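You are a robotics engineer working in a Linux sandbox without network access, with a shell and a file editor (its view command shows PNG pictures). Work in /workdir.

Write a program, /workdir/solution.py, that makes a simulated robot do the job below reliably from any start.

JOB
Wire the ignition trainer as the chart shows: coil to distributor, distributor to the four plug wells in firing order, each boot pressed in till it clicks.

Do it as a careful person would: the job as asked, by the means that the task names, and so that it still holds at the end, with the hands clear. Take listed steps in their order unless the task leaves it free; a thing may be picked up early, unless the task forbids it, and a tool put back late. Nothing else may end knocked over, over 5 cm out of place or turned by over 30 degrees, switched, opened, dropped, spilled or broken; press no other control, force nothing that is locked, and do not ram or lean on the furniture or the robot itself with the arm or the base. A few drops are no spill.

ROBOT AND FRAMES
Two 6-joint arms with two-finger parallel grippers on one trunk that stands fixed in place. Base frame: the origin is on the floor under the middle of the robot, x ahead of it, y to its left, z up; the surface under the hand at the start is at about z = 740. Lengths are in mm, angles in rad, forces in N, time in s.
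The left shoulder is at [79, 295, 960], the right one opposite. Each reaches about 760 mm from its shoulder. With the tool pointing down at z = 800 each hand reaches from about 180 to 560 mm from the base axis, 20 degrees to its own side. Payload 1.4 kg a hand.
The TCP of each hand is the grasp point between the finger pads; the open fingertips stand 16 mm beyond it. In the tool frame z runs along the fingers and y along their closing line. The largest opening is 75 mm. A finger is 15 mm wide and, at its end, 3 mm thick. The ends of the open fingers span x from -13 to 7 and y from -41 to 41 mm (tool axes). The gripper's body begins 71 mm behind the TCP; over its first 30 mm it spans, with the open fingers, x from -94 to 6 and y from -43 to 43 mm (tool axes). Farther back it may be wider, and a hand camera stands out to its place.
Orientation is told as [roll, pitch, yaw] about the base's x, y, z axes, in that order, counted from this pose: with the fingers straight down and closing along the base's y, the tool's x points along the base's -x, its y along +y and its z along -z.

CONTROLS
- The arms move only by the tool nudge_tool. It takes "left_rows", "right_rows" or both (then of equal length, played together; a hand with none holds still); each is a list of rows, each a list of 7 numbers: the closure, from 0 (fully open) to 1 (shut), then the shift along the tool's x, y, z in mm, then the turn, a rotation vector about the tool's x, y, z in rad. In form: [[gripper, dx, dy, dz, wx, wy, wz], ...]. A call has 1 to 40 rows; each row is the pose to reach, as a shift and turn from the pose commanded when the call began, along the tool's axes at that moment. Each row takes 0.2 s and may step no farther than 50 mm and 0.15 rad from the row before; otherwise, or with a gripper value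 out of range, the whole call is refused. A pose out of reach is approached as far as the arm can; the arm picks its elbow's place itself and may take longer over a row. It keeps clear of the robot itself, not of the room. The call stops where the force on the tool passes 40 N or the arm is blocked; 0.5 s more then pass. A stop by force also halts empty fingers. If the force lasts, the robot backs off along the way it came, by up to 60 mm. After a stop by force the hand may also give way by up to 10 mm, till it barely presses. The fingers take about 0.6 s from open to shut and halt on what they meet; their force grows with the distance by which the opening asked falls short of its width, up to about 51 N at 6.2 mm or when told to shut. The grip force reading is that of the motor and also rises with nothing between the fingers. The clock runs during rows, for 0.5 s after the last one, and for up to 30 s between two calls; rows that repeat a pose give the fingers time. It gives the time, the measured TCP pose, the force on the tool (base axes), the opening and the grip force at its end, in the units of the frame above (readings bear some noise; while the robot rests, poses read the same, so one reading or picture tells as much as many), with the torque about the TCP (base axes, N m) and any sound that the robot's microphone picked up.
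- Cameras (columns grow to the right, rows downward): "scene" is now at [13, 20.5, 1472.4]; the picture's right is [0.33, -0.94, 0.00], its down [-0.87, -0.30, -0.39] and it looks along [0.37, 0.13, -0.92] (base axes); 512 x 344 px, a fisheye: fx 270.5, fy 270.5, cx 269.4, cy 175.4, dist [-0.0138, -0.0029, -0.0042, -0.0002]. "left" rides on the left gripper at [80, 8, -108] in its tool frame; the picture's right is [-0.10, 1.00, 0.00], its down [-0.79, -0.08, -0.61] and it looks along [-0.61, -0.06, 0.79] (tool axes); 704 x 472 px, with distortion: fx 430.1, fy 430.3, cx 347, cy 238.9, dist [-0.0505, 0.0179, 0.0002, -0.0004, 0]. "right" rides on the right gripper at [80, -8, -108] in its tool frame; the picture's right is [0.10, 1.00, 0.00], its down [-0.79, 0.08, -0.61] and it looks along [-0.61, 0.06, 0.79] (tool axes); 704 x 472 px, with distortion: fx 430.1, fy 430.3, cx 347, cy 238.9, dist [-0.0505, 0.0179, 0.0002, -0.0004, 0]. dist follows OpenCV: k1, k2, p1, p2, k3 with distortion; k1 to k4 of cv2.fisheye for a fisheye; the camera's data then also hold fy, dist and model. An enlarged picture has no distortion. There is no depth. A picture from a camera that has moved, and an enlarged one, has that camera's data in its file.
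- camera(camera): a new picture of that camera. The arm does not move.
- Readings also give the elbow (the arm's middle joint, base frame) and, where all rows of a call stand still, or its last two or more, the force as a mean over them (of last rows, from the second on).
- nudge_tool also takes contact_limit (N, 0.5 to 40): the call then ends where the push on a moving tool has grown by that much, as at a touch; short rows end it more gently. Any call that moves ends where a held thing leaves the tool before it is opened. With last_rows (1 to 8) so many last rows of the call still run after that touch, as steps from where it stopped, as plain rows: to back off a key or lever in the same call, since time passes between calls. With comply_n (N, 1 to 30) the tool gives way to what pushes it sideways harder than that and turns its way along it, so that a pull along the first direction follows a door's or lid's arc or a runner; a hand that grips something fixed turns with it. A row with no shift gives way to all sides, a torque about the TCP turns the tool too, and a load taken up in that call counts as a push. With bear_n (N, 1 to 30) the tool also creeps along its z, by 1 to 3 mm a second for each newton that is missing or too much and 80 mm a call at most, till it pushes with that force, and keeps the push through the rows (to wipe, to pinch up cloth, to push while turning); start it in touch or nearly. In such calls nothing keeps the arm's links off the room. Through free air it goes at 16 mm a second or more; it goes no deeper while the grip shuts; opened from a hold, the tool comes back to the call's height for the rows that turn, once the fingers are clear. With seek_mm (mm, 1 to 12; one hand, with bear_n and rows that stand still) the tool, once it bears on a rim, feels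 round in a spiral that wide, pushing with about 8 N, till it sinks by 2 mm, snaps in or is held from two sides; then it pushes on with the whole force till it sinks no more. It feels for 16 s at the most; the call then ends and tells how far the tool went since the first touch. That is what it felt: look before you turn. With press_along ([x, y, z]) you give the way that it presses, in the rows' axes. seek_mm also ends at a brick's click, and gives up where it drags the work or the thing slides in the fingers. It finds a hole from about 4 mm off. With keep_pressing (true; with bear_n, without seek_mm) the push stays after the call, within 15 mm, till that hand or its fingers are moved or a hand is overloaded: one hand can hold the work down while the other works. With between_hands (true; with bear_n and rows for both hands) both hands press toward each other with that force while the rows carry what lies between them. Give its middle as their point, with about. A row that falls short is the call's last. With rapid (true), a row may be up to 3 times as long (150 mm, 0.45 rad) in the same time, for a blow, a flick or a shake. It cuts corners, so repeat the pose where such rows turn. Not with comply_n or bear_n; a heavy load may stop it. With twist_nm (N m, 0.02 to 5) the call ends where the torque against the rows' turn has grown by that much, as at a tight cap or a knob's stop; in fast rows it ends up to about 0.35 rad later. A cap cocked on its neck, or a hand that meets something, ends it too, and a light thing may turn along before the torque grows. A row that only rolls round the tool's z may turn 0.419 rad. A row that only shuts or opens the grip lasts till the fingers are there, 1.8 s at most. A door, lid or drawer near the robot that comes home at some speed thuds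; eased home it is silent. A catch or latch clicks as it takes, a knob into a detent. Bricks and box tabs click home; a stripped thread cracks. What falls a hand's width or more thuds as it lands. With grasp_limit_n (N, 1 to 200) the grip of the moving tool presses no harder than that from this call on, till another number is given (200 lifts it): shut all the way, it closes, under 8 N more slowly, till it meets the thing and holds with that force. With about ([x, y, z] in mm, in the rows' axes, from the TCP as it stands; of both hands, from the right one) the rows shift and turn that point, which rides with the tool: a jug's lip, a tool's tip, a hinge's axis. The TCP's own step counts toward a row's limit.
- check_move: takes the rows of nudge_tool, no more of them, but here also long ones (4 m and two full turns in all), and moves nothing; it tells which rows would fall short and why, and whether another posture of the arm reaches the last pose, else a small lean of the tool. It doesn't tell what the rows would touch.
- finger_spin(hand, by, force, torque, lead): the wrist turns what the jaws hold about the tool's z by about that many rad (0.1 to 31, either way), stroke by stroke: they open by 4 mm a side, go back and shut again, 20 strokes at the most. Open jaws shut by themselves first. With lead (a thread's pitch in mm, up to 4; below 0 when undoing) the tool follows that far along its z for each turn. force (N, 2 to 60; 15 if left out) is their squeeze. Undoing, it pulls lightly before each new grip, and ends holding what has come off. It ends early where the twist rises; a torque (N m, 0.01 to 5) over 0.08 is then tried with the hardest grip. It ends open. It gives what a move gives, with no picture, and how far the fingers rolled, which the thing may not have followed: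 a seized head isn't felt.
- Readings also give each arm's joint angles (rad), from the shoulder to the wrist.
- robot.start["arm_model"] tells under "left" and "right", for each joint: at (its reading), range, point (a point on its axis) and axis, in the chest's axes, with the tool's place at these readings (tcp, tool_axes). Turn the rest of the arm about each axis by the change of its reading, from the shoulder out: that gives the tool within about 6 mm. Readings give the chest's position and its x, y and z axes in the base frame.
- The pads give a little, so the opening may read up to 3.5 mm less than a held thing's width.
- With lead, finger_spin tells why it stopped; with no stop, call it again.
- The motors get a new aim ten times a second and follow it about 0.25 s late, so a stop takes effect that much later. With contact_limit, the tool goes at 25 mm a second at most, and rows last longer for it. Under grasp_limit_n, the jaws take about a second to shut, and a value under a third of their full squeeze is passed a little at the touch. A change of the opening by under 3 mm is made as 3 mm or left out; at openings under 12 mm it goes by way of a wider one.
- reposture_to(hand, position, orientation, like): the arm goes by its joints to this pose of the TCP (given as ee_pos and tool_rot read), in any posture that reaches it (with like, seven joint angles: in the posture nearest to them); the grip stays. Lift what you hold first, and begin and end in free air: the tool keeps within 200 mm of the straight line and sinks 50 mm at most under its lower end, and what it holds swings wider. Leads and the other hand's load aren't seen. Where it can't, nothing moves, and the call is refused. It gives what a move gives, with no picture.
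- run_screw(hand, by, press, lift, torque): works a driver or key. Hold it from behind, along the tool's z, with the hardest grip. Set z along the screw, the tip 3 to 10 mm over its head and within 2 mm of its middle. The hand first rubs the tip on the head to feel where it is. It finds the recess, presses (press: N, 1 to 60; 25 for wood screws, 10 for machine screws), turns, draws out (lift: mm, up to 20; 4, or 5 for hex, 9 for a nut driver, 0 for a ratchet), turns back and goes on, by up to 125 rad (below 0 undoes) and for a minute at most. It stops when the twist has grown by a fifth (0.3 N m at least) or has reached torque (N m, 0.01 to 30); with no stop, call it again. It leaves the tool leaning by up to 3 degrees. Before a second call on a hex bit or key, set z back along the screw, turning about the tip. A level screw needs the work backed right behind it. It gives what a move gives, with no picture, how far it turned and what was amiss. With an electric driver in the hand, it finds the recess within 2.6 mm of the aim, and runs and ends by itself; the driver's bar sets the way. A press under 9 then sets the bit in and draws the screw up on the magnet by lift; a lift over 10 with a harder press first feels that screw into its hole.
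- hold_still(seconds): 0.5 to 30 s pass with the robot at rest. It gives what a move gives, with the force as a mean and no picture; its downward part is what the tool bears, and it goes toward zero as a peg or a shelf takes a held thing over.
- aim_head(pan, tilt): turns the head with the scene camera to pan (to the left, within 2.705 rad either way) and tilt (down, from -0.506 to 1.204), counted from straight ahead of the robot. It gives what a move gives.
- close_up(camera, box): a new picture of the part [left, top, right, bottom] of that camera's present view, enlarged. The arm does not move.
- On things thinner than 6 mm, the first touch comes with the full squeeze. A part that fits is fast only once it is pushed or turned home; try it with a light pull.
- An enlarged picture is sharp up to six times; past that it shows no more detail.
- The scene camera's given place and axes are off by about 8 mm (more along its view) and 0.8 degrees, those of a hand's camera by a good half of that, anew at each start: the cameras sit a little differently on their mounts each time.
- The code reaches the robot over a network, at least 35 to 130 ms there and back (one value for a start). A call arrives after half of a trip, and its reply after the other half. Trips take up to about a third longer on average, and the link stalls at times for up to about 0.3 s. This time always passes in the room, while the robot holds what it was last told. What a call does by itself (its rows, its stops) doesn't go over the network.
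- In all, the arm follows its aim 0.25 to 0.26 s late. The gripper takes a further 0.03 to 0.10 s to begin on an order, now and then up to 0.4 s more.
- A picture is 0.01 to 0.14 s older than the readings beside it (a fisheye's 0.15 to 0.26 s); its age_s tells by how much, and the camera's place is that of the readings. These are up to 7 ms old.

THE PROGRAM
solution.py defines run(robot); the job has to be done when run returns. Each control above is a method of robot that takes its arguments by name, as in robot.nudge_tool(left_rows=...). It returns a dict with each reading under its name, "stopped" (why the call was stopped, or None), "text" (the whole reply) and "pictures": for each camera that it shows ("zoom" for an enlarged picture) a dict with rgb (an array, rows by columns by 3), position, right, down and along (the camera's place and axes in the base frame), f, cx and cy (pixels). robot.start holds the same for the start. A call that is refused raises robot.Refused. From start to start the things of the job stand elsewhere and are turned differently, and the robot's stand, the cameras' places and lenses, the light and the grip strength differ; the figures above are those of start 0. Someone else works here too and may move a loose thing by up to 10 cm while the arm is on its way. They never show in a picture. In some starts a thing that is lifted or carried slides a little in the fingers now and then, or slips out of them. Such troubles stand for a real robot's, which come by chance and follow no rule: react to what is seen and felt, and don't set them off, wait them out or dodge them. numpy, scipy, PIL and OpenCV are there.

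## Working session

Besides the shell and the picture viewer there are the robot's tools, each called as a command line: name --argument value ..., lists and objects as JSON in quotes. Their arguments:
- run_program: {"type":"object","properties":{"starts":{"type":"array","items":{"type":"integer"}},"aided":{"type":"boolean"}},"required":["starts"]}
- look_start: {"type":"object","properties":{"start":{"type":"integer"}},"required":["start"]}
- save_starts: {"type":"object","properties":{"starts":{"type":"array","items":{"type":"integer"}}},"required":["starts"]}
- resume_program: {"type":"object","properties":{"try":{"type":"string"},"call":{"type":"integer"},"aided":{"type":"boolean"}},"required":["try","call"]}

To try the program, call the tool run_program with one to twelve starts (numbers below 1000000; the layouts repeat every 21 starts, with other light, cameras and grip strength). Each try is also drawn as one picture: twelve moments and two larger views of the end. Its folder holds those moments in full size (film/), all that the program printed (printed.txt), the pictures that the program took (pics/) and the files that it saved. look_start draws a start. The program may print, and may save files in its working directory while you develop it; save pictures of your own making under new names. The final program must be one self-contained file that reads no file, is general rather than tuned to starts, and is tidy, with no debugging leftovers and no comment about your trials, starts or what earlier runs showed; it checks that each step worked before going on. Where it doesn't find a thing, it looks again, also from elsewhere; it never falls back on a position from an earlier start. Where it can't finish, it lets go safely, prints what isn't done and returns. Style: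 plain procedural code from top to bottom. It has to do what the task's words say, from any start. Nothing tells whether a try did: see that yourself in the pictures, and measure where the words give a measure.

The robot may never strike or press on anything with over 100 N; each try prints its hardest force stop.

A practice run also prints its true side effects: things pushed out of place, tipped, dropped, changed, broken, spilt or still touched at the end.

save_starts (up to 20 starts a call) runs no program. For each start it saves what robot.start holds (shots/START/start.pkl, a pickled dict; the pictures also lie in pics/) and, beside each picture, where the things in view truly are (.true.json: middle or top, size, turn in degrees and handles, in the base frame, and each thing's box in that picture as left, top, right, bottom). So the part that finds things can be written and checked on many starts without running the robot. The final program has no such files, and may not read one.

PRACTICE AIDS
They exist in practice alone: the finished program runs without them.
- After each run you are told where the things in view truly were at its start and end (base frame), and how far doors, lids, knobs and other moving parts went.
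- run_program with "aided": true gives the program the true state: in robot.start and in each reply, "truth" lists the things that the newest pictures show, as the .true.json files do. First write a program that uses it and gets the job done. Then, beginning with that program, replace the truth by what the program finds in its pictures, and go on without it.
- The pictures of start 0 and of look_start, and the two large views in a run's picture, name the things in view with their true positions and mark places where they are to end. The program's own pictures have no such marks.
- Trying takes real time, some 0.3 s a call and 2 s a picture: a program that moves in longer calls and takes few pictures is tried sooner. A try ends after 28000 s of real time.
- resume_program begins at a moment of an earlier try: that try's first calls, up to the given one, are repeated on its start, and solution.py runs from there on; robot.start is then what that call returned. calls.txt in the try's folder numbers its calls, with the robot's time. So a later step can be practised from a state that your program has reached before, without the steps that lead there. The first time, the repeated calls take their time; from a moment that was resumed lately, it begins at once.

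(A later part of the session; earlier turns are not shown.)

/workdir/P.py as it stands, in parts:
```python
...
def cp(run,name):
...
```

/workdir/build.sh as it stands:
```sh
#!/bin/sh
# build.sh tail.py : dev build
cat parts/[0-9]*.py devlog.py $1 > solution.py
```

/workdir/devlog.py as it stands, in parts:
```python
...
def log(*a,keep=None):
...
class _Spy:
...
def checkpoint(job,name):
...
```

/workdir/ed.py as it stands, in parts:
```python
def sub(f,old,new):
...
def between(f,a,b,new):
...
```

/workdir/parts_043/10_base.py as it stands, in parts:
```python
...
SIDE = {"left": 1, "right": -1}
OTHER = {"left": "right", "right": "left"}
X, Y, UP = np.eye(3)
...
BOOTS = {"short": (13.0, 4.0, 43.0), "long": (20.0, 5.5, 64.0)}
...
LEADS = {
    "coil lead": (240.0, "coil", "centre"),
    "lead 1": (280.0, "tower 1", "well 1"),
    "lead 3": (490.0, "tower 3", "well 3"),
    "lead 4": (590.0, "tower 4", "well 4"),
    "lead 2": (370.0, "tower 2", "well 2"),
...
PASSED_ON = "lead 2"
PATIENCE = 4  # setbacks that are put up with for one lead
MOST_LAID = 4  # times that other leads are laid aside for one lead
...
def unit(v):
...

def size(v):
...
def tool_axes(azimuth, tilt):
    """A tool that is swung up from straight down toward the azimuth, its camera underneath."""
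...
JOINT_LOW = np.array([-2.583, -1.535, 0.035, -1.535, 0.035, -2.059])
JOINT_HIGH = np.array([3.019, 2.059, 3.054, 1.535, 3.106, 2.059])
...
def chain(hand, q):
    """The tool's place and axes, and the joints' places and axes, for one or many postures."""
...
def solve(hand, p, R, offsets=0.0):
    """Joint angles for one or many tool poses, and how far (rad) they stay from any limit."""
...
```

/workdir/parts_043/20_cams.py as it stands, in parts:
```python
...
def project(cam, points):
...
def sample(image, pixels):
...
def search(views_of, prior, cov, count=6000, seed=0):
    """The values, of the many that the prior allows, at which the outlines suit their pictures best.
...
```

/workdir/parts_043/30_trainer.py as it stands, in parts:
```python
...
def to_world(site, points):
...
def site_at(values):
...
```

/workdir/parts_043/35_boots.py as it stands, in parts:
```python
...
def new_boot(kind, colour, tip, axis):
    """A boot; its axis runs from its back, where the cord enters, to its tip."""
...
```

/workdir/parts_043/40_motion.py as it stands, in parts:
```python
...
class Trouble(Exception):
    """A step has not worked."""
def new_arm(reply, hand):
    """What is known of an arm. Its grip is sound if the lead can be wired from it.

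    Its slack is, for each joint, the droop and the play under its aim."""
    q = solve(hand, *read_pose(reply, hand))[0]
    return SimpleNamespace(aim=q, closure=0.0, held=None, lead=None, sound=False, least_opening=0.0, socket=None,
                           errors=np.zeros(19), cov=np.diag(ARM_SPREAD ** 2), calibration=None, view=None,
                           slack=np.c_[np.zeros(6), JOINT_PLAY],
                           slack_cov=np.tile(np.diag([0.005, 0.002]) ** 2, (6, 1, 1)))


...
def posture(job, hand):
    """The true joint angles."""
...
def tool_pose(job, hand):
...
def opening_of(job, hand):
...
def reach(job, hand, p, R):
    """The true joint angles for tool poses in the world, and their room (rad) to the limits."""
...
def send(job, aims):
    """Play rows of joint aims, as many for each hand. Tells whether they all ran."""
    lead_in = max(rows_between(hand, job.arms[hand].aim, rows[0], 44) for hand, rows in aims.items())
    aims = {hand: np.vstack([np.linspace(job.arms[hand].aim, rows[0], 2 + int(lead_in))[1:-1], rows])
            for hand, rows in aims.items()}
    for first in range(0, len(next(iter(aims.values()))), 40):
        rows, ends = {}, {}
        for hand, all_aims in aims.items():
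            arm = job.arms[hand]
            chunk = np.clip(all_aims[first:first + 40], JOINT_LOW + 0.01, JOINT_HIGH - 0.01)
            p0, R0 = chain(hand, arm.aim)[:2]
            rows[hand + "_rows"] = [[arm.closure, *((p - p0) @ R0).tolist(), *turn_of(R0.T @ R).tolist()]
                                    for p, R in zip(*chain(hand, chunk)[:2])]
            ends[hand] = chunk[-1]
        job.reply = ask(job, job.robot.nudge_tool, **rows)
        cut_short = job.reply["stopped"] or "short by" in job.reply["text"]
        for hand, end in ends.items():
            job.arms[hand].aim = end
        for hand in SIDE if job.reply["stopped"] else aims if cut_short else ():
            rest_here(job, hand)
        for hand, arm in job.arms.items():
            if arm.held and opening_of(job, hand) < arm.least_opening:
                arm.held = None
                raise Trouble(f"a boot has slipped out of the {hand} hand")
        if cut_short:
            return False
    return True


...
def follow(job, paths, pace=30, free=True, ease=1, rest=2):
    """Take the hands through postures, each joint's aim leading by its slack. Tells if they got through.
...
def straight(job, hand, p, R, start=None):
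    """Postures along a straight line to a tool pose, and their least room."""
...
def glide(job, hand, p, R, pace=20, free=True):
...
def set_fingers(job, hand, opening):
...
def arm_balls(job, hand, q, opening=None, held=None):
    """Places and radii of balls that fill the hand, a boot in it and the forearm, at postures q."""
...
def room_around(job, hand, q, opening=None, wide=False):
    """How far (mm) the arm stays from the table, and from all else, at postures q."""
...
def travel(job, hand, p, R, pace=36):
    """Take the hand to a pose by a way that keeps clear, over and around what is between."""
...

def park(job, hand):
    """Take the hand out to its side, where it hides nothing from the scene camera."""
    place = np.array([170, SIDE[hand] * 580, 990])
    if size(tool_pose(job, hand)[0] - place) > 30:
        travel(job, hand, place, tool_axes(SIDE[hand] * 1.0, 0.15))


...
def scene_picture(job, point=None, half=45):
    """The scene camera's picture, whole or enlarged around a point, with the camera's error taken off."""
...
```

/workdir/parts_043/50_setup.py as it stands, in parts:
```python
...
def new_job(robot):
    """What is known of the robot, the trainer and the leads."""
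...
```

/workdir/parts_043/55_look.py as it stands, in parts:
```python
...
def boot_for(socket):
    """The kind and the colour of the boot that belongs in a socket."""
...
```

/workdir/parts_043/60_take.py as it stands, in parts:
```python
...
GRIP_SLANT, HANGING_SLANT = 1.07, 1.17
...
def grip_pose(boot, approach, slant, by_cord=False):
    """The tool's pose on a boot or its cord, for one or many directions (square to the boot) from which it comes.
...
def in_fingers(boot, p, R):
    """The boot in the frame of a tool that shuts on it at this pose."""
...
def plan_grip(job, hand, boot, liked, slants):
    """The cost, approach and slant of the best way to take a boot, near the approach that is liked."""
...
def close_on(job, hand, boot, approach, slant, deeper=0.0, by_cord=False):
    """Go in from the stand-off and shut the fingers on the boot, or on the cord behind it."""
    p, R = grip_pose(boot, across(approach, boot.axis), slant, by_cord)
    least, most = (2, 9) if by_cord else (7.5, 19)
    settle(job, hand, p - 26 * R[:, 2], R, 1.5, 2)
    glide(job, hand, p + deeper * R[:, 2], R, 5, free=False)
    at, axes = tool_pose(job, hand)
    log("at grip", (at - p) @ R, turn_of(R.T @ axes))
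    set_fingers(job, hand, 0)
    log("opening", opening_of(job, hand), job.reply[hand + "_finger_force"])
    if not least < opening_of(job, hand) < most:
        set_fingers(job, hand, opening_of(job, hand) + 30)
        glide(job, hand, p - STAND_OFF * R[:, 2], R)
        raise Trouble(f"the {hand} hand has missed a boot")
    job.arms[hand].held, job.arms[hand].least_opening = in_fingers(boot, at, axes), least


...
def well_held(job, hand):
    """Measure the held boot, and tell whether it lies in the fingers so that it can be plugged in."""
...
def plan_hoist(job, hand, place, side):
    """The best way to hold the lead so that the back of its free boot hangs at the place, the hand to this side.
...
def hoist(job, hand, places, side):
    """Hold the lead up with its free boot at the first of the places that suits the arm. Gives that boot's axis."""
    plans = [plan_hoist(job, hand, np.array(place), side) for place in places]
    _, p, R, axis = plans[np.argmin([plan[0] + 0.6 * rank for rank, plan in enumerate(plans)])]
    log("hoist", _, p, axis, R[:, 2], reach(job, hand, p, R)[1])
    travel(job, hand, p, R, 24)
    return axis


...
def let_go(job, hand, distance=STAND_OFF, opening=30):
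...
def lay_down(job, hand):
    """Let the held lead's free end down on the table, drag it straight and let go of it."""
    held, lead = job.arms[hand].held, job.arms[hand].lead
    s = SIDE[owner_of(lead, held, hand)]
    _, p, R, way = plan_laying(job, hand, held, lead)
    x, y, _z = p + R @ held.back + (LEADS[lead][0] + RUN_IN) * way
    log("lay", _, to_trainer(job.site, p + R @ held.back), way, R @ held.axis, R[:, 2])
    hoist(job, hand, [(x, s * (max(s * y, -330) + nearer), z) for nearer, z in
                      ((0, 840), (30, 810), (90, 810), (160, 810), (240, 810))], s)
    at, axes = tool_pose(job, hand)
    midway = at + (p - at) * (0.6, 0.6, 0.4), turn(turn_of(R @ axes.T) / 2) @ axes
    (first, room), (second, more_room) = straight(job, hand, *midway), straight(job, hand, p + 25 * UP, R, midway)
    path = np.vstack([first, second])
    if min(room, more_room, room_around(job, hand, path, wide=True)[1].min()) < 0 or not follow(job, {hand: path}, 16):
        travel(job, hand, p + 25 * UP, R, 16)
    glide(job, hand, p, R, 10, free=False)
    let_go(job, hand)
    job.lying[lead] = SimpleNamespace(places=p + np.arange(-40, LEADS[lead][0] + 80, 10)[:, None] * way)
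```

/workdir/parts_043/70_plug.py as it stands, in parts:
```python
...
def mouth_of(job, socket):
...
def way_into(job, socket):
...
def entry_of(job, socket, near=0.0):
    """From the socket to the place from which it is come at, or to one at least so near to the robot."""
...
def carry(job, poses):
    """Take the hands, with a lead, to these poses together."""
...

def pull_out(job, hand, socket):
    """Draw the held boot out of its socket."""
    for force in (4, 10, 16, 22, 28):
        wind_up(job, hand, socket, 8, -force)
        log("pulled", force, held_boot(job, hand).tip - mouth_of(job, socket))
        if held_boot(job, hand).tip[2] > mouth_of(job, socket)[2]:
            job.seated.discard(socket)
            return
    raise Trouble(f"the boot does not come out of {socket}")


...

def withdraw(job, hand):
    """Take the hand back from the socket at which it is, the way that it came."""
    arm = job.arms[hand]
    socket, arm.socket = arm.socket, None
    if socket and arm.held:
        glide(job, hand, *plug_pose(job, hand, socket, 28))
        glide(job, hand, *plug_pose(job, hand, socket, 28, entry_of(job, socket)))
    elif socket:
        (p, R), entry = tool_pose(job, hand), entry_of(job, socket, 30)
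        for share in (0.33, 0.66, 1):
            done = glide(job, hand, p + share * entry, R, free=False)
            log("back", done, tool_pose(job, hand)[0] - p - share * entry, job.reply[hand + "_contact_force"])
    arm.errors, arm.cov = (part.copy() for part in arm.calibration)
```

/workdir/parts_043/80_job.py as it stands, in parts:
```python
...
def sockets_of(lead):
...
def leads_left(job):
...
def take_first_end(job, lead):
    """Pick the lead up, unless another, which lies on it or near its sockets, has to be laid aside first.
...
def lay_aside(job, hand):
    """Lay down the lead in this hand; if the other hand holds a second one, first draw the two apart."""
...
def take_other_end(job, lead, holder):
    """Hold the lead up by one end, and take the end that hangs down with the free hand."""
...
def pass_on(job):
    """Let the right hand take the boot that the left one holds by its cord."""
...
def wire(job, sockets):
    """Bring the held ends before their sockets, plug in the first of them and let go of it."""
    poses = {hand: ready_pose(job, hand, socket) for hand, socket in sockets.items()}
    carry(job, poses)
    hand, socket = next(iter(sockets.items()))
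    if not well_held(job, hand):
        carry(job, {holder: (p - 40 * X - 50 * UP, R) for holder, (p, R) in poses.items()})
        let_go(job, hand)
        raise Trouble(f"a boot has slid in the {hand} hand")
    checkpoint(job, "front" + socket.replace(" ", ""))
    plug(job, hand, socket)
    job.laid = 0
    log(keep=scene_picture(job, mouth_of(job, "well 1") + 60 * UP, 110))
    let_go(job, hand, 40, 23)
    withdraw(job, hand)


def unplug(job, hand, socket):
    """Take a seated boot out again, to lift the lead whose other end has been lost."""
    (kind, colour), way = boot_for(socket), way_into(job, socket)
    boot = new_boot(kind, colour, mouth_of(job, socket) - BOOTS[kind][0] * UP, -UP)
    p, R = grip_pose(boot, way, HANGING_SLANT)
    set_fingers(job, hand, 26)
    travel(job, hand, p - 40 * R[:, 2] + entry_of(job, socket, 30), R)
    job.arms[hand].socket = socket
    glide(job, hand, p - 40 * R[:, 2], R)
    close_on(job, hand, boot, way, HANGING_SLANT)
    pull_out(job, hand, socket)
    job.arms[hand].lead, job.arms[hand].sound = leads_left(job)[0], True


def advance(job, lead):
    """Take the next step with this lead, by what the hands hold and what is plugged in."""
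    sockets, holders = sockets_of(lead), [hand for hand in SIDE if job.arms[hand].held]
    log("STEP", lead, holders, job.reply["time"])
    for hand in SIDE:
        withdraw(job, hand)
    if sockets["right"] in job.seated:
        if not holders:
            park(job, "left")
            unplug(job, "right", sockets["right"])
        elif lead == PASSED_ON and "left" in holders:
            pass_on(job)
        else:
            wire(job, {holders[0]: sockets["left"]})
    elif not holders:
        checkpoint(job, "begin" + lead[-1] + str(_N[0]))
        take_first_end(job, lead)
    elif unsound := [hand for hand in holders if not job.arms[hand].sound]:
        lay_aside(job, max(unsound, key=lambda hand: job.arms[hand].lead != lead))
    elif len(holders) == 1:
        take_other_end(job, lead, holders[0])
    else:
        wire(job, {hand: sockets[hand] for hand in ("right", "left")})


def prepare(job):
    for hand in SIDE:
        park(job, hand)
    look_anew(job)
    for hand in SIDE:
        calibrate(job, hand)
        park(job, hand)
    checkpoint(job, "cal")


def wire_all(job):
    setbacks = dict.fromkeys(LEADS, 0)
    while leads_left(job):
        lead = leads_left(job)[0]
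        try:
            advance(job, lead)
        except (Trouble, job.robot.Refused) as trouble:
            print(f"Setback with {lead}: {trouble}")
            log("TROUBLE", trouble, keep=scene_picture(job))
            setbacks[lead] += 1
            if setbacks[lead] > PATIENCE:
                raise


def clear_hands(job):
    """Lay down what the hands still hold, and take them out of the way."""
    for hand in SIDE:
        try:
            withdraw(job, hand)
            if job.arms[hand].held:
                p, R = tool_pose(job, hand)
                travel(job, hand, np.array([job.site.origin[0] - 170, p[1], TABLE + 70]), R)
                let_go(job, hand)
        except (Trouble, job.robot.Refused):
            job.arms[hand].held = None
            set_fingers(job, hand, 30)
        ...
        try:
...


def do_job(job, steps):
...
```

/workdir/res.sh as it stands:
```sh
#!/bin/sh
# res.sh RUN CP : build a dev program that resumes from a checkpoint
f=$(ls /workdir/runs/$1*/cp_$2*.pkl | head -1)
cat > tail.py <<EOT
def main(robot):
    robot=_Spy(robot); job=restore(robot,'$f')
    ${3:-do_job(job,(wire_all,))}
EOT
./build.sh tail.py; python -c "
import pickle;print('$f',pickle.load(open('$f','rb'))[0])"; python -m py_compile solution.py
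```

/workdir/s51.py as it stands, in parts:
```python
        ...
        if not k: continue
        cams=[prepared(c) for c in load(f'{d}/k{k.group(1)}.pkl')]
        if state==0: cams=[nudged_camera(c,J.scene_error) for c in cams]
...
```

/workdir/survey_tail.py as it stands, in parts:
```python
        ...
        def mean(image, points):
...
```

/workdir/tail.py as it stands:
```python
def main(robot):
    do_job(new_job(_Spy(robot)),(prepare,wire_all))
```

```bash
cd /workdir && sed -i "s/        cams=\[prepared(c) for c in load(f'{d}\/k{k.group(1)}.pkl')\]/        o=load(f'{d}\/k{k.group(1)}.pkl')\n        if isinstance(o,dict): continue\n        cams=[prepared(c) for c in o]/" s51.py && python s51.py | sort -k2,2 -s
```

```text
s/040_start1 0  10/0   10/0   10/0   13/0   10/0   10/0   20/0   20/0   20/0   20/0 
s/040_start5 0  10/0    0/0    0/0    0/0   10/0   10/0    0/0    0/0    0/0    0/0 
s/040_start6 0  10/0   10/0    3/0   10/0   10/0   10/0   20/0   20/0   20/0   17/0 
s/040_start8 0  10/0   10/0    0/0   10/0   10/0   10/0   20/0   17/0   13/0   13/0 
/041_start12 0  10/0   10/0   10/0   10/0   10/0   10/0   17/0   17/0   20/0   13/0 
/041_start17 0  10/0   10/0    0/0   10/0   10/0   10/0   20/0   20/0   20/0   20/0 
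/041_start19 0  10/0   10/0    0/0   10/0   27/0   20/0   20/0   20/0   17/0   13/0 
s/041_start2 0  10/0   10/0    0/0    0/0   10/0   10/0   20/0   20/0   17/0   17/0 
s/041_start4 0  10/0    0/0    0/0    0/0   10/0   10/0   13/0   13/0   17/0   13/0 
s/041_start7 0  10/0   10/0    0/0    0/0   10/0   10/0   20/0   13/0   13/0   13/0 
/043_start10 0  10/0   10/0    0/0   10/0   10/0   10/0   20/0   20/0   20/0   17/0 
/043_start11 0  10/0   10/0    0/0    0/0   10/0   10/0   20/0   20/0   17/0   13/0 
/043_start13 0  10/0   10/0    0/0    0/0   10/0   10/0   20/0   20/0   20/0   13/0 
s/043_start2 0  10/0    7/0    0/0    0/0   10/0   10/0   20/0   20/0   20/0   17/0 
s/043_start7 0  10/0   10/0    0/0    0/0   10/0   10/0   17/0   13/0   13/0   13/0 
s/043_start9 0  10/0   10/0    0/0    0/0   10/0   10/0   20/0   20/0   13/0   13/0 
/041_start12 1 100/0  100/0  100/0  100/0   97/0  100/0  100/0  100/0  100/0  100/0 
/041_start17 1 100/0  100/0  100/0  100/0  100/0  100/0  100/0  100/0  100/0  100/0 
/041_start19 1 100/0  100/0  100/0  100/0  100/0  100/0  100/0  100/0  100/0  100/0 
s/041_start2 1 100/0  100/0  100/0    0/0   10/0    3/40 100/0    0/27  17/0   17/0 
s/041_start4 1 100/0  100/0  100/0  100/0   30/43  80/7  100/0  100/0  100/0  100/0 
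s/041_start7 1 100/0  100/0  100/0    0/0   10/0    0/40 100/0   20/0   13/0   13/0 
/043_start10 1 100/0  100/0  100/0  100/0   97/0  100/0  100/0  100/0  100/0  100/0 
/043_start11 1 100/0  100/0  100/0  100/0   43/37  87/0  100/0  100/0  100/0  100/0 
/043_start13 1 100/0  100/0  100/0  100/0   43/37  80/0  100/0  100/0  100/0  100/0 
s/043_start2 1 100/0  100/0  100/0  100/0   63/20  80/0  100/0  100/0  100/0  100/0 
s/043_start7 1 100/0  100/0  100/0  100/0   33/37  40/40 100/0  100/0  100/0  100/0 
s/043_start9 1 100/0  100/0  100/0  100/0   60/20 100/0  100/0  100/0  100/0  100/0 
```

```bash
cd /workdir && cat ed.py && python - <<'E'
from ed import *
sub('40_motion','''def park(job, hand):''','''def haul(job, hand, poses, pace):
    """Take a hand with a lead through poses: in straight lines if it can, so that the lead stays off the trainer."""
    lines = [straight(job, hand, *pose, start) for start, pose in itertools.pairwise([None, *poses])]
    path = np.vstack([postures for postures, _ in lines])
    clear = min(room for _, room in lines) > 0.02 and room_around(job, hand, path, wide=True)[1].min() > 0
    log("haul", clear, min(room for _, room in lines), np.abs(np.diff(path, axis=0)).max(initial=0))
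    if not clear or not follow(job, {hand: path}, pace, ease=12):
        travel(job, hand, *poses[-1], pace)


def park(job, hand):''')
sub('60_take','''    travel(job, hand, p, R, 24)
    return axis''','''    haul(job, hand, [(p, R)], 24)
    return axis''')
between('60_take','''    (first, room), (second''','''    glide(job, hand, p, R, 10, free=False)
    let_go''','''    haul(job, hand, [midway, (p + 25 * UP, R)], 16)
''')
E
grep -n -A22 "^def lay_down" parts/60_take.py
```

```text
def sub(f,old,new):
    f='/workdir/parts/'+f+'.py'; s=open(f).read(); assert s.count(old)==1,(f,s.count(old),old); open(f,'w').write(s.replace(old,new))
def between(f,a,b,new):
    f='/workdir/parts/'+f+'.py'; s=open(f).read(); i=s.index(a); j=s.index(b,i+1) if b else len(s); open(f,'w').write(s[:i]+new+s[j:])
276:def lay_down(job, hand):
277-    """Let the held lead's free end down on the table, drag it straight and let go of it."""
278-    held, lead = job.arms[hand].held, job.arms[hand].lead
279-    s = SIDE[owner_of(lead, held, hand)]
280-    _, p, R, way = plan_laying(job, hand, held, lead)
281-    x, y, _z = p + R @ held.back + (LEADS[lead][0] + RUN_IN) * way
282-    log("lay", _, to_trainer(job.site, p + R @ held.back), way, R @ held.axis, R[:, 2])
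283-    hoist(job, hand, [(x, s * (max(s * y, -330) + nearer), z) for nearer, z in
284-                      ((0, 840), (30, 810), (90, 810), (160, 810), (240, 810))], s)
285-    at, axes = tool_pose(job, hand)
286-    midway = at + (p - at) * (0.6, 0.6, 0.4), turn(turn_of(R @ axes.T) / 2) @ axes
287-    haul(job, hand, [midway, (p + 25 * UP, R)], 16)
288-    glide(job, hand, p, R, 10, free=False)
289-    let_go(job, hand)
290-    job.lying[lead] = SimpleNamespace(places=p + np.arange(-40, LEADS[lead][0] + 80, 10)[:, None] * way)
```

```bash
cd /workdir && python - <<'E'
from ed import *
sub('40_motion','''    clear = min(room for _, room in lines) > 0.02 and room_around(job, hand, path, wide=True)[1].min() > 0
''','''    clear = (min(room for _, room in lines) > 0.02 and np.abs(np.diff(path, axis=0)).max(initial=0) < 0.3
             and room_around(job, hand, path, wide=True)[1].min() > 0)
''')
sub('40_motion','''lead=None, sound=False, least_opening=0.0, socket=None,
''','''lead=None, sound=False, least_opening=0.0,
                           socket=None, failures=0,
''')
sub('60_take','''    job.arms[hand].held, job.arms[hand].least_opening = in_fingers(boot, at, axes), least
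''','''    arm = job.arms[hand]
    arm.held, arm.least_opening, arm.failures = in_fingers(boot, at, axes), least, 0
''')
sub('70_plug','''            job.seated.discard(socket)
            return
''','''            job.seated.discard(socket)
            job.heard.discard("pop")
            return
''')
sub('70_plug','''            pull_out(job, hand, socket)
    raise Trouble(''','''            pull_out(job, hand, socket)
    job.arms[hand].failures += 1
    raise Trouble(''')
sub('70_plug','''def withdraw(job, hand):''','''def check_sockets(job):
    """Look whether the boots still stand in their sockets, as far as the arms do not hide them."""
    eye = scene_picture(job)["position"]
    balls = np.vstack([arm_balls(job, hand, posture(job, hand))[0] for hand in SIDE])
    job.heard.discard("pop")
    for socket in sorted(job.seated):
        mouth = mouth_of(job, socket)
        if size(np.cross(balls - mouth, unit(eye - mouth))).min() > 60:
            cam, side = scene_picture(job, mouth), unit(np.cross(UP, mouth - eye))
            body = np.array([[mouth + up * UP + aside * side for up in range(2, 23, 4)] for aside in range(-6, 7, 3)])
            r, g, b = np.moveaxis(sample(cam["tones"], project(cam, body)), -1, 0)
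            rubber = (np.abs(r - g) < 0.3) & (np.max([r, g, b], 0) < np.percentile(cam["tones"].max(2), 65) - 0.35)
            log("socket", socket, np.mean(rubber | (r - g > 1) | (b - r > 0.5)))
            if np.mean(rubber | (r - g > 1) | (b - r > 0.5)) < 0.55:
                print(f"The boot has come out of {socket}.")
                job.seated.discard(socket)


def withdraw(job, hand):''')
sub('80_job','''    if not well_held(job, hand):
        carry(job, {holder''','''    if job.arms[hand].failures > 1 or not well_held(job, hand):
        carry(job, {holder''')
sub('80_job','''        raise Trouble(f"a boot has slid in the {hand} hand")''','''        raise Trouble(f"the {hand} hand has to take its boot anew")''')
between('80_job','def unplug(','def prepare(','''def unplug(job, lead, socket):
    """Take a seated boot out again, to lift the lead whose other end has been lost."""
    hand = "left" if socket == LEADS[lead][1] and lead != PASSED_ON else "right"
    (kind, colour), way = boot_for(socket), way_into(job, socket)
    boot = new_boot(kind, colour, mouth_of(job, socket) - BOOTS[kind][0] * UP, -UP)
    p, R = grip_pose(boot, way, HANGING_SLANT)
    park(job, OTHER[hand])
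    set_fingers(job, hand, 26)
    travel(job, hand, p - 40 * R[:, 2] + entry_of(job, socket, 30), R)
    job.arms[hand].socket = socket
    glide(job, hand, p - 40 * R[:, 2], R)
    close_on(job, hand, boot, way, HANGING_SLANT)
    job.arms[hand].lead, job.arms[hand].sound = lead, socket == sockets_of(lead)[hand]
    try:
        pull_out(job, hand, socket)
    except Trouble:
        let_go(job, hand, 40, 23)
        raise


def advance(job):
    """Take the next step, by what the hands hold and what is plugged in."""
    lead, holders = leads_left(job)[0], [hand for hand in SIDE if job.arms[hand].held]
    sockets = sockets_of(lead)
    empty = [socket for socket in (sockets["right"], sockets["left"]) if socket not in job.seated]
    aside = [hand for hand in holders if not job.arms[hand].sound or job.arms[hand].lead != lead]
    log("STEP", lead, holders, job.reply["time"])
    if not holders and len(empty) == 2:
        checkpoint(job, "begin" + lead[-1] + str(_N[0]))
        take_first_end(job, lead)
    elif not holders:
        unplug(job, lead, *job.seated.intersection(sockets.values()))
    elif aside:
        lay_aside(job, max(aside, key=lambda hand: job.arms[hand].lead != lead))
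    elif len(holders) < len(empty):
        take_other_end(job, lead, holders[0])
    elif len(holders) == 2 and len(empty) == 2:
        wire(job, dict(zip(("right", "left"), empty)))
    elif lead == PASSED_ON and "left" in holders:
        pass_on(job)
    else:
        wire(job, {holders[0]: empty[0]})


''')
E
grep -n "sound" parts/*.py | cut -c1-170
```

```text
parts/40_motion.py:16:    """What is known of an arm. Its grip is sound if the lead can be wired from it.
parts/40_motion.py:20:    return SimpleNamespace(aim=q, closure=0.0, held=None, lead=None, sound=False, least_opening=0.0,
parts/40_motion.py:54:    job.heard |= {sound for line in reply["text"].splitlines() for sound in ("snap", "pop")
parts/40_motion.py:55:                  if line.startswith("heard") and sound in line}
parts/80_job.py:36:            sound = (to_wire and owner_of(lead, boot, hand) == hand and slants is fit_slants
parts/80_job.py:38:            if not sound:
parts/80_job.py:46:            options.append((cost, hand, boot, grip, sound))
parts/80_job.py:50:    _, hand, boot, grip, sound = min(options, key=lambda option: option[0])
parts/80_job.py:51:    job.arms[hand].lead, job.arms[hand].sound = lead, sound
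parts/80_job.py:97:        job.arms[holder].sound = False
parts/80_job.py:108:        job.arms[holder].lead, job.arms[holder].sound = max(alike, key=LEADS.get), False
parts/80_job.py:110:    job.arms[hand].lead, job.arms[hand].sound = lead, True
parts/80_job.py:159:    job.arms[hand].lead, job.arms[hand].sound = lead, socket == sockets_of(lead)[hand]
parts/80_job.py:172:    aside = [hand for hand in holders if not job.arms[hand].sound or job.arms[hand].lead != lead]
```

```bash
cd /workdir && python - <<'E'
from ed import *
sub('80_job','''    lead, holders = leads_left(job)[0], [hand for hand in SIDE if job.arms[hand].held]
    sockets = sockets_of(lead)
''','''    holders = [hand for hand in SIDE if job.arms[hand].held]
    lead = ([job.arms[hand].lead for hand in holders if job.arms[hand].sound] + leads_left(job))[0]
    sockets = sockets_of(lead)
''')
sub('80_job','''if not job.arms[hand].sound or job.arms[hand].lead != lead]''','''if not job.arms[hand].sound]''')
between('80_job','def wire_all(','def clear_hands(','''def wire_all(job):
    """Go on step by step till all leads are seen to be in, or till one has met with too many setbacks."""
    setbacks = dict.fromkeys(LEADS, 0)
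    while leads_left(job):
        lead = leads_left(job)[0]
        try:
            for hand in SIDE:
                withdraw(job, hand)
            if "pop" in job.heard:
                check_sockets(job)
            advance(job)
            if not leads_left(job):
                clear_hands(job)
                check_sockets(job)
        except (Trouble, job.robot.Refused) as trouble:
            print(f"Setback with {lead}: {trouble}")
            log("TROUBLE", trouble, keep=scene_picture(job))
            setbacks[lead] += 1
            if setbacks[lead] > PATIENCE:
                raise


''')
sub('70_plug','(b - r > 0.5)) < 0.55:','(b - r > 0.5)) < 0.45:')
sub('10_base','PATIENCE = 4 ','PATIENCE = 6 ')
E
cat > s52.py <<'E'
from P import *
import P,re
# which logged hoists have a straight way from the pick-up?
J=cp('043_start7','cal'); P.log=lambda *a,**k:None
for ox,oy in ((445,20),(545,275),(500,150)):
  J.site=site_at(np.array([ox,oy,0.])); J.seated=set()
  for lead in LEADS:
    out=[]
    for hand,kind in (('left','short'),('right','short' if lead=='coil lead' else 'long')):
      for x in (-200,-110):
        s=SIDE[hand]; y=-150+s*LEADS[lead][0]/2 if lead!='coil lead' else 50+s*120
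        b=new_boot(kind,'red',to_world(J.site,(x,y+s*40,749)),s*Y)
        c,*g=plan_grip(J,hand,b,-UP,(GRIP_SLANT,))
        if not np.isfinite(c): out.append('-'); continue
        p,R=grip_pose(b,*g); arm=J.arms[hand]; arm.held=in_fingers(b,p,R); arm.lead=lead
        _,p2,R2,_=plan_hoist(J,hand,np.array([.5*ox+85,0,870]),s)
        q,room=straight(J,hand,p2,R2,(p+50*UP,R))
        out.append(f"{room:.2f}/{np.abs(np.diff(q,axis=0)).max():.2f}/{room_around(J,hand,q,10,wide=True)[1].min():.0f}"); arm.held=None
    print(ox,oy,lead,out)
E
python s52.py
```

```text
445 20 coil lead ['0.35/0.05/38', '0.35/0.05/41', '0.29/0.05/38', '0.29/0.06/22']
445 20 lead 1 ['0.25/0.05/20', '-', '0.30/0.05/37', '0.30/0.05/49']
445 20 lead 3 ['0.18/0.04/35', '0.28/0.04/19', '0.23/0.06/35', '0.24/0.05/47']
445 20 lead 4 ['0.27/0.07/35', '0.41/0.07/27', '0.27/0.07/35', '0.29/0.05/47']
445 20 lead 2 ['0.24/0.04/35', '0.30/0.05/37', '0.29/0.05/35', '0.29/0.05/47']
545 275 coil lead ['0.34/0.04/89', '0.37/0.03/35', '-', '-']
545 275 lead 1 ['0.27/0.04/93', '0.27/0.04/42', '-', '-']
545 275 lead 3 ['0.23/0.04/91', '0.23/0.04/20', '0.29/0.04/92', '0.29/0.05/48']
545 275 lead 4 ['0.29/0.09/91', '0.29/0.10/27', '0.24/0.11/91', '0.25/0.11/47']
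545 275 lead 2 ['0.25/0.04/92', '0.25/0.04/34', '0.28/0.05/92', '0.23/0.07/51']
500 150 coil lead ['0.37/0.04/91', '0.37/0.04/39', '-', '-']
500 150 lead 1 ['0.26/0.05/91', '0.26/0.05/39', '0.33/0.05/91', '0.33/0.05/49']
500 150 lead 3 ['0.39/0.04/81', '0.40/0.04/19', '0.30/0.04/83', '0.30/0.04/48']
500 150 lead 4 ['0.23/0.12/78', '0.23/0.13/27', '0.21/0.09/80', '0.21/0.09/47']
500 150 lead 2 ['0.32/0.04/82', '0.32/0.05/34', '0.25/0.04/84', '0.25/0.05/48']
```

```bash
cd /workdir && cat > inject.py <<'E'
import os as _os
_PLANS={0:{'coil lead':'hoist','lead 1':'second','lead 3':'left','lead 4':'hoist','lead 2':'pass'},
        1:{'coil lead':'second','lead 1':'hoist','lead 3':'second','lead 4':'right','lead 2':'hoist'},
        2:{'coil lead':'left','lead 1':'right','lead 3':'hoist','lead 4':'second','lead 2':'second'},
        3:{'coil lead':'right','lead 1':'left','lead 3':'right','lead 4':'left','lead 2':'right'}}
_PLAN={}
def _drop(job,hand,what):
    arm=job.arms[hand]
    if not arm.held or _PLAN.get(arm.lead)!=what: return
    del _PLAN[arm.lead]; log('INJECT',arm.lead,what,hand); print('inject',arm.lead,what)
    held,arm.held=arm.held,None
    set_fingers(job,hand,50); job.reply=job.robot.hold_still(seconds=1.5); set_fingers(job,hand,0); arm.held=held
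    send(job,{hand:np.array([arm.aim])})
    log('INJECT did not fall',opening_of(job,hand))
_hoist,_carry=hoist,carry
def hoist(job,hand,places,side):
    r=_hoist(job,hand,places,side)
    if job.arms[hand].sound: _drop(job,hand,'hoist')
    return r
def carry(job,poses):
    _carry(job,poses)
    if len(poses)==2:
        for h in SIDE: _drop(job,h,h)
    elif sum(bool(a.held) for a in job.arms.values())==1:
        h=next(iter(poses)); _drop(job,h,'pass' if (h,job.arms[h].lead)==('left',PASSED_ON) else 'second')
def main(robot):
    k=int(round(robot.start['left_ee_pos'][0]*10))%4
    import re
    m=re.search(r'start(\d+)',_os.getcwd()); log('cwd',_os.getcwd(),m)
    if m: k=int(m.group(1))%4
    _PLAN.update(_PLANS[k]); log('PLAN',k)
    do_job(new_job(_Spy(robot)),(prepare,wire_all))
E
./res.sh 043_start7 begin3257 'do_job(job,(lambda j:[advance(j) for _ in range(3)],))'
```

```text
/workdir/runs/043_start7/cp_begin3257.pkl 257
```

```bash
cd /workdir && ./res.sh 043_start7 begin3257 'do_job(job,(lambda j:[advance(j) for _ in range(2)],))'
```

```text
/workdir/runs/043_start7/cp_begin3257.pkl 257
```

resume_program --try "043_start7" --call 257

```text
start 7: the program ran to its end; ended at 583 s after 41 calls; force stops 0; side effects: none; picture: runs/044_start7/film.png
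truly, at the start (base frame, mm): blue coil lead middle [377.0, 31.0, 745.0]; short boot middle [376.0, 179.0, 749.0], turned 1.0 degrees; short boot middle [378.0, -116.0, 749.0], turned 180.0 degrees; shortest red lead middle [407.0, -361.0, 745.0]; short boot middle [389.0, -194.0, 749.0], turned 10.0 degrees; long boot middle [425.0, -538.0, 749.0], turned -174.0 degrees; short red lead middle [356.0, -83.0, 747.0]; short boot middle [347.0, 128.0, 749.0], turned -3.0 degrees; long boot middle [414.0, -296.0, 754.0], turned -26.0 degrees; long red lead middle [301.0, -122.0, 747.0]; short boot middle [310.0, 149.0, 749.0], turned 176.0 degrees; long boot middle [332.0, -401.0, 749.0], turned 12.0 degrees; longest red lead middle [292.0, -161.0, 746.0]; short boot middle [274.0, 160.0, 749.0], turned -179.0 degrees; long boot middle [342.0, -489.0, 749.0], turned 14.0 degrees
truly, at the end (base frame, mm): blue coil lead middle [498.0, 78.0, 935.0]; short boot middle [495.0, 127.0, 851.0], turned -32.0 degrees; short boot middle [495.0, 23.0, 857.0], turned -162.0 degrees; shortest red lead middle [486.0, -56.0, 924.0]; short boot middle [470.0, -2.0, 843.0], turned -41.0 degrees; long boot middle [495.0, -103.0, 812.0], turned -143.0 degrees; short red lead middle [363.0, 43.0, 745.0]; short boot middle [382.0, 255.0, 749.0], turned -8.0 degrees; long boot middle [356.0, -180.0, 749.0], turned 6.0 degrees; long red lead middle [289.0, 603.0, 732.0]; short boot middle [124.0, 701.0, 580.0], turned 153.0 degrees; long boot middle [517.0, 461.0, 750.0], turned 135.0 degrees; longest red lead middle [476.0, -95.0, 775.0]; short boot middle [531.0, 200.0, 749.0], turned -167.0 degrees; long boot middle [308.0, -367.0, 750.0], turned -54.0 degrees; thermostat carton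 middle [325.0, 535.0, 754.0], turned -84.0 degrees
truly, parts that move: brown kit box left front ear turns from 90 (shut) to 0 (open) degrees: -0 at the start, -0 to -0 on the way, -0 at the end
Not done: lead 3, lead 4, lead 2.
```

```bash
cd /workdir && grep -v option runs/044_start7/log.txt | cut -c1-200; ls runs/044_start7/film; cat mont.py; python mont.py v/m.png 4 400 runs/044_start7/film/*
```

```text
 257 STEP lead 3 [] 454.9 
 257 CHECKPOINT begin3257 
 264 survey ['l0.8:21.0', 'l0.9:31.0', 'l1.0:41.0', 's0.8:31.0', 's0.8:41.0', 's0.9:21.0'] {'4': 1} [k0]
 267 lying left 0.88 [-2.44  1.08 -2.46] [0.08 1.   0.02] [ 0.07  1.   -0.  ] [k1]
 269 at grip [ 1.49  0.35 -5.42] [0. 0. 0.] 
 270 opening 10.2 56.8 
 274 lying right 0.95 [-4.08 -4.03  2.16] [ 0.24 -0.97  0.02] [ 0.24 -0.97  0.  ] [k2]
 277 at grip [ 0.09 -1.95 -0.19] [ 0. -0. -0.] 
 278 opening 10.3 57.1 
 279 STEP lead 3 ['left', 'right'] 504.0 
 279 hoist 0.51 [ 331.35  563.43 1298.42] [-0.   -0.03 -1.  ] [ 0.88  0.29 -0.38] 0.32 
 279 haul True 0.32 0.06 
 281 hoist 1.07 [ 302.78 -560.18 1389.75] [ 0.  0. -1.] [ 0.99 -0.1  -0.06] 0.23 
 281 haul True 0.08 0.11 
 282 lay 0.03 [-195. -360.  754.] [-0.  1. -0.] [ 0. -1. -0.] [ 0. -0. -1.] 
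 282 hoist 0.84 [ 342.28  163.19 1347.29] [-0.  0. -1.] [0.97 0.16 0.2 ] 0.44 
 282 haul False 0.01 0.18 
 284 haul False -0.29 0.06 
 294   ! nudge_tool None ['heard: thud'] 
 298 END 583.3 {'snap'} [k3]
00_0s.png
01_29s.png
02_64s.png
03_98s.png
04_130s.png
05_168s.png
06_198s.png
07_254s.png
08_324s.png
09_402s.png
10_495s.png
11_583s.png
import sys,cv2,numpy as np
# usage: mont.py out cols width files...
out,cols,w=sys.argv[1],int(sys.argv[2]),int(sys.argv[3])
ims=[]
for f in sys.argv[4:]:
    im=cv2.imread(f)
    im=cv2.resize(im,(w,int(im.shape[0]*w/im.shape[1])),interpolation=cv2.INTER_AREA)
    cv2.putText(im,f.split('/')[-1][:-4],(4,16),0,0.5,(0,255,255),1)
    ims.append(im)
H=max(i.shape[0] for i in ims)
ims=[np.pad(i,((0,H-i.shape[0]),(0,0),(0,0))) for i in ims]
while len(ims)%cols: ims.append(ims[0]*0)
cv2.imwrite(out,np.vstack([np.hstack(ims[i:i+cols]) for i in range(0,len(ims),cols)]))
```

View /workdir/v/m.png

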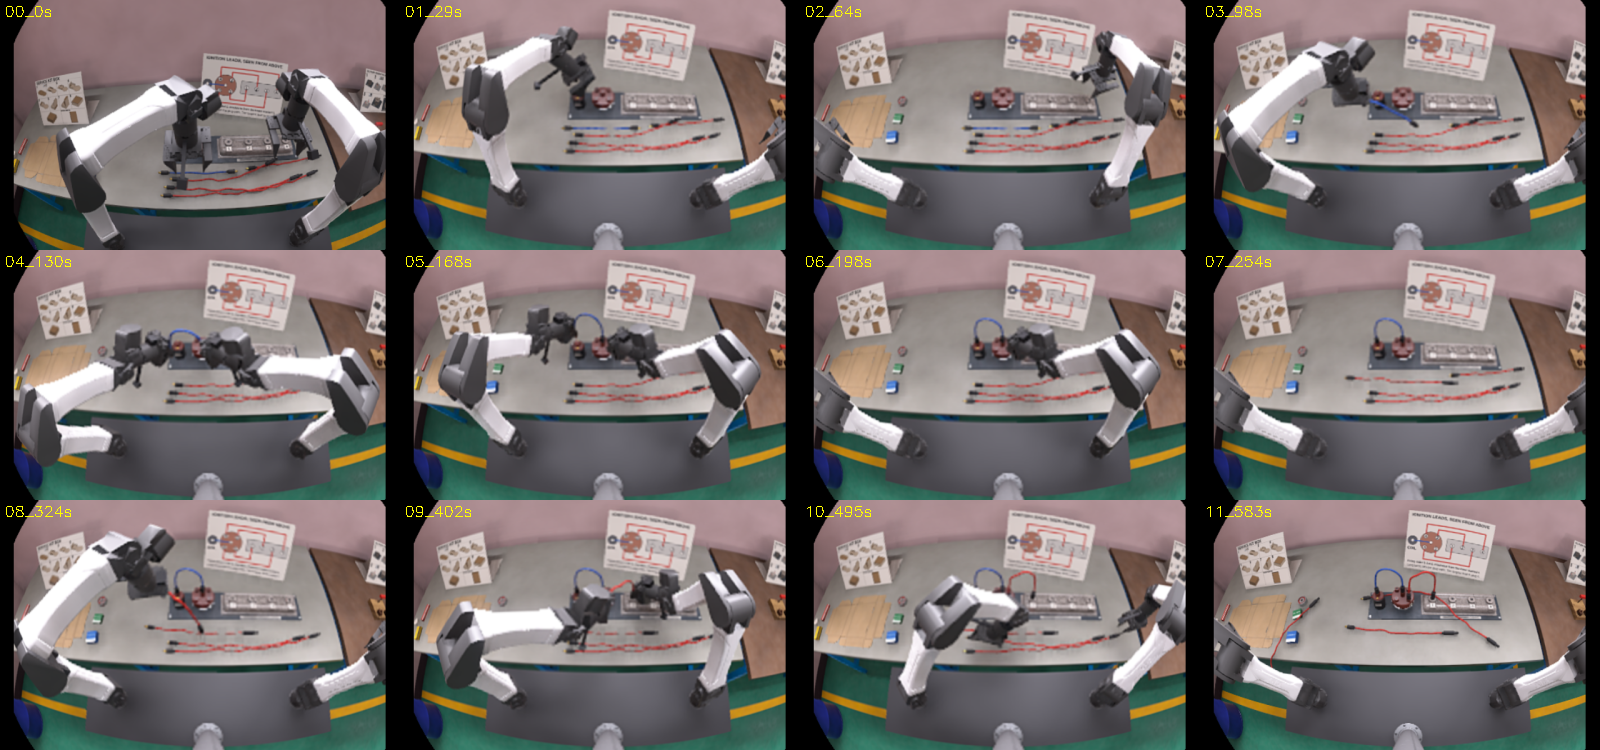

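```bash
cd /workdir && python - <<'E'
from ed import *
between('40_motion','def haul(','def park(','''def haul(job, hand, p, R, pace, lag=1.0):
    """Take the hand to a pose so that the held lead goes straight, and thus stays off the trainer.

    With a lag above 1, the height changes later than the place."""
    held, (goal, room) = job.arms[hand].held, reach(job, hand, p, R)
    share, line = np.linspace(0, 1, 24)[:, None], None
    path = (1 - share) * posture(job, hand) + share * goal
    offsets = job.arms[hand].errors[:6]
    low, high = np.minimum(JOINT_LOW + offsets + 0.1, path), np.maximum(JOINT_HIGH + offsets - 0.1, path)
    for _ in range(30):
        places, frames, points, axes = chain(hand, path)
        cord = places + frames @ (held.back - 80 * held.axis)
        line = cord[0] + (cord[-1] - cord[0]) * share ** (1, 1, lag)
        slopes = np.cross(axes, cord[:, None] - points)
        pulls = np.linalg.solve(np.swapaxes(slopes, 1, 2) @ slopes + 100 ** 2 * np.eye(3), (line - cord)[..., None])
        path = np.clip(path + (slopes @ pulls)[..., 0], low, high)
    table, other = room_around(job, hand, path, wide=True)
    log("haul", size(line - cord).max(), table.min(), other.min(), other[[0, -1]], np.abs(np.diff(path, axis=0)).max())
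    clear = room > 0 and min(table.min(), other.min()) > min(0, other[0], other[-1]) - 3
    if not clear or not follow(job, {hand: path[1:]}, pace, ease=12):
        travel(job, hand, p, R, pace)


''')
sub('40_motion','''    share, line = np.linspace(0, 1, 24)[:, None], None
    path = (1 - share) * posture(job, hand) + share * goal
    offsets = job.arms[hand].errors[:6]
''','''    share, offsets = np.linspace(0, 1, 24)[:, None], job.arms[hand].errors[:6]
    path = (1 - share) * posture(job, hand) + share * goal
''')
sub('60_take','haul(job, hand, [(p, R)], 24)','haul(job, hand, p, R, 24)')
between('60_take','''    at, axes = tool_pose(job, hand)
    midway''','''    glide(job, hand, p, R, 10, free=False)
    let_go''','''    haul(job, hand, p + 25 * UP, R, 16, lag=1.8)
''')
E
cat > s53.py <<'E'
from P import *
import P,re
J=cp('043_start7','cal'); out=[]; Q={}
P.log=lambda *a,**k:out.append('%.0f|%.0f,%.0f|%.2f'%(a[1],a[2],a[3],a[5])) if a[0]=='haul' else None
P.posture=lambda job,hand:Q[hand]
P.tool_pose=lambda job,hand:(lambda c:(c[0]+job.arms[hand].errors[10:13],c[1]))(chain(hand,Q[hand]))
def follow(job,paths,*a,**k):
    for h,p in paths.items():
        Q[h]=p[-1]
        if len(p)>20:
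            pl,R,pts,_=chain(h,p); ax=R@job.arms[h].held.axis; out[-1]+=' el%.0f pitch%.1f..%.1f ax%.1f'%(pts[:,2,0].min(),ax[:,2].min(),ax[:,2].max(),np.abs(ax[:,0]).max())
    return True
def travel(job,hand,p,R,pace=0): Q[hand]=reach(job,hand,p,R)[0]; out.append('TRAVEL')
P.follow=follow; P.travel=travel; P.let_go=lambda *a:None; P.glide=lambda *a,**k:None
for ox,oy in ((445,20),(545,275)):
  J.site=site_at(np.array([ox,oy,0.])); J.seated={'coil','centre','tower 1','well 1'}
  for lead in ('lead 2','lead 4'):
    for hand,kind,s in (('left','short',1),('right','long',-1),('right','short',1),('left','long',-1)):
        for h in SIDE: Q[h]=reach(J,h,np.array([170, SIDE[h] * 580, 990]),tool_axes(SIDE[h] * 1.0, 0.15))[0]
        J.lying={}; out.clear()
        b=new_boot(kind,'red',to_world(J.site,(-190,(-150+s*(40+LEADS[lead][0]/2)) if s==SIDE[hand] else -oy,749)),s*Y)
        c,*g=plan_grip(J,hand,b,-UP,(GRIP_SLANT,np.pi/2,-np.pi/2))
        if not np.isfinite(c): continue
        p,R=grip_pose(b,*g); arm=J.arms[hand]; arm.held=in_fingers(b,p,R); arm.lead=lead
        Q[hand]=reach(J,hand,p+50*UP,R)[0]
        if s==SIDE[hand]: hoist(J,hand,[(ox-170,s*y,880) for y in (400,340,280)],s)
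        lay_down(J,hand); arm.held=None
        print(ox,oy,lead,hand,kind,out)
E
python s53.py
```

```text
445 20 lead 2 left short ['0|50,22|0.14 el-27 pitch-0.8..-0.0 ax0.5', '0|341,69|0.15 el-62 pitch-0.6..-0.4 ax0.3', '0|30,26|0.09 el85 pitch-0.4..-0.0 ax0.2']
445 20 lead 2 right long ['0|50,8|0.11 el-41 pitch-0.7..-0.0 ax0.5', '0|340,62|0.17 el-65 pitch-0.7..-0.4 ax0.4', '0|30,19|0.10 el78 pitch-0.4..-0.0 ax0.4']
445 20 lead 2 right short ['0|50,25|0.05 el62 pitch-0.4..-0.0 ax0.1', '0|30,31|0.08 el63 pitch-0.4..0.0 ax0.2']
445 20 lead 2 left long ['0|50,17|0.06 el72 pitch-0.4..-0.0 ax0.2', '0|30,13|0.07 el71 pitch-0.4..0.0 ax0.2']
445 20 lead 4 left short ['0|50,26|0.11 el-63 pitch-0.8..-0.0 ax0.4', '0|413,52|0.15 el-50 pitch-0.4..-0.2 ax0.6', '0|30,39|0.21 el-8 pitch-0.4..0.0 ax0.5']
445 20 lead 4 right long ['0|50,12|0.17 el-78 pitch-0.6..-0.0 ax0.3', '0|401,47|0.18 el-67 pitch-0.4..-0.1 ax0.8', '0|30,24|0.23 el-27 pitch-0.4..0.2 ax0.5']
445 20 lead 4 right short ['0|50,19|0.12 el45 pitch-0.4..-0.0 ax0.3', '0|16,20|0.10 el56 pitch-0.4..-0.0 ax0.2']
445 20 lead 4 left long ['0|50,18|0.12 el45 pitch-0.4..-0.0 ax0.2', '0|16,4|0.12', 'TRAVEL']
545 275 lead 2 left short ['0|50,74|0.06 el54 pitch-0.6..-0.0 ax0.3', '0|341,95|0.11 el27 pitch-0.5..-0.3 ax0.2', '0|30,49|0.08 el110 pitch-0.4..0.0 ax0.2']
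545 275 lead 2 right long ['0|50,62|0.10 el56 pitch-0.7..-0.0 ax0.4', '0|337,92|0.11 el23 pitch-0.5..-0.4 ax0.2', '0|30,55|0.08 el105 pitch-0.4..0.0 ax0.2']
545 275 lead 2 right short ['0|50,73|0.04 el110 pitch-0.4..-0.0 ax0.1', '0|16,67|0.06 el108 pitch-0.4..0.0 ax0.2']
545 275 lead 2 left long ['0|50,43|0.06 el94 pitch-0.4..-0.0 ax0.1', '0|30,36|0.08 el100 pitch-0.4..-0.0 ax0.5']
545 275 lead 4 left short ['0|50,74|0.11 el-18 pitch-0.5..-0.0 ax0.3', '0|436,128|0.08 el4 pitch-0.4..-0.4 ax0.2', '0|30,7|0.14 el50 pitch-0.4..0.2 ax0.2']
545 275 lead 4 right long ['0|50,74|0.09 el-7 pitch-0.7..-0.0 ax0.3', '0|416,98|0.11 el-15 pitch-0.4..-0.1 ax0.4', '0|30,60|0.16 el37 pitch-0.4..0.2 ax0.4']
545 275 lead 4 right short ['0|50,74|0.10 el61 pitch-0.4..-0.0 ax0.2', '0|16,53|0.11 el76 pitch-0.4..0.0 ax1.0']
545 275 lead 4 left long ['0|50,74|0.09 el16 pitch-0.4..0.0 ax0.2', '0|30,25|0.13 el57 pitch-0.4..0.0 ax0.4']
```

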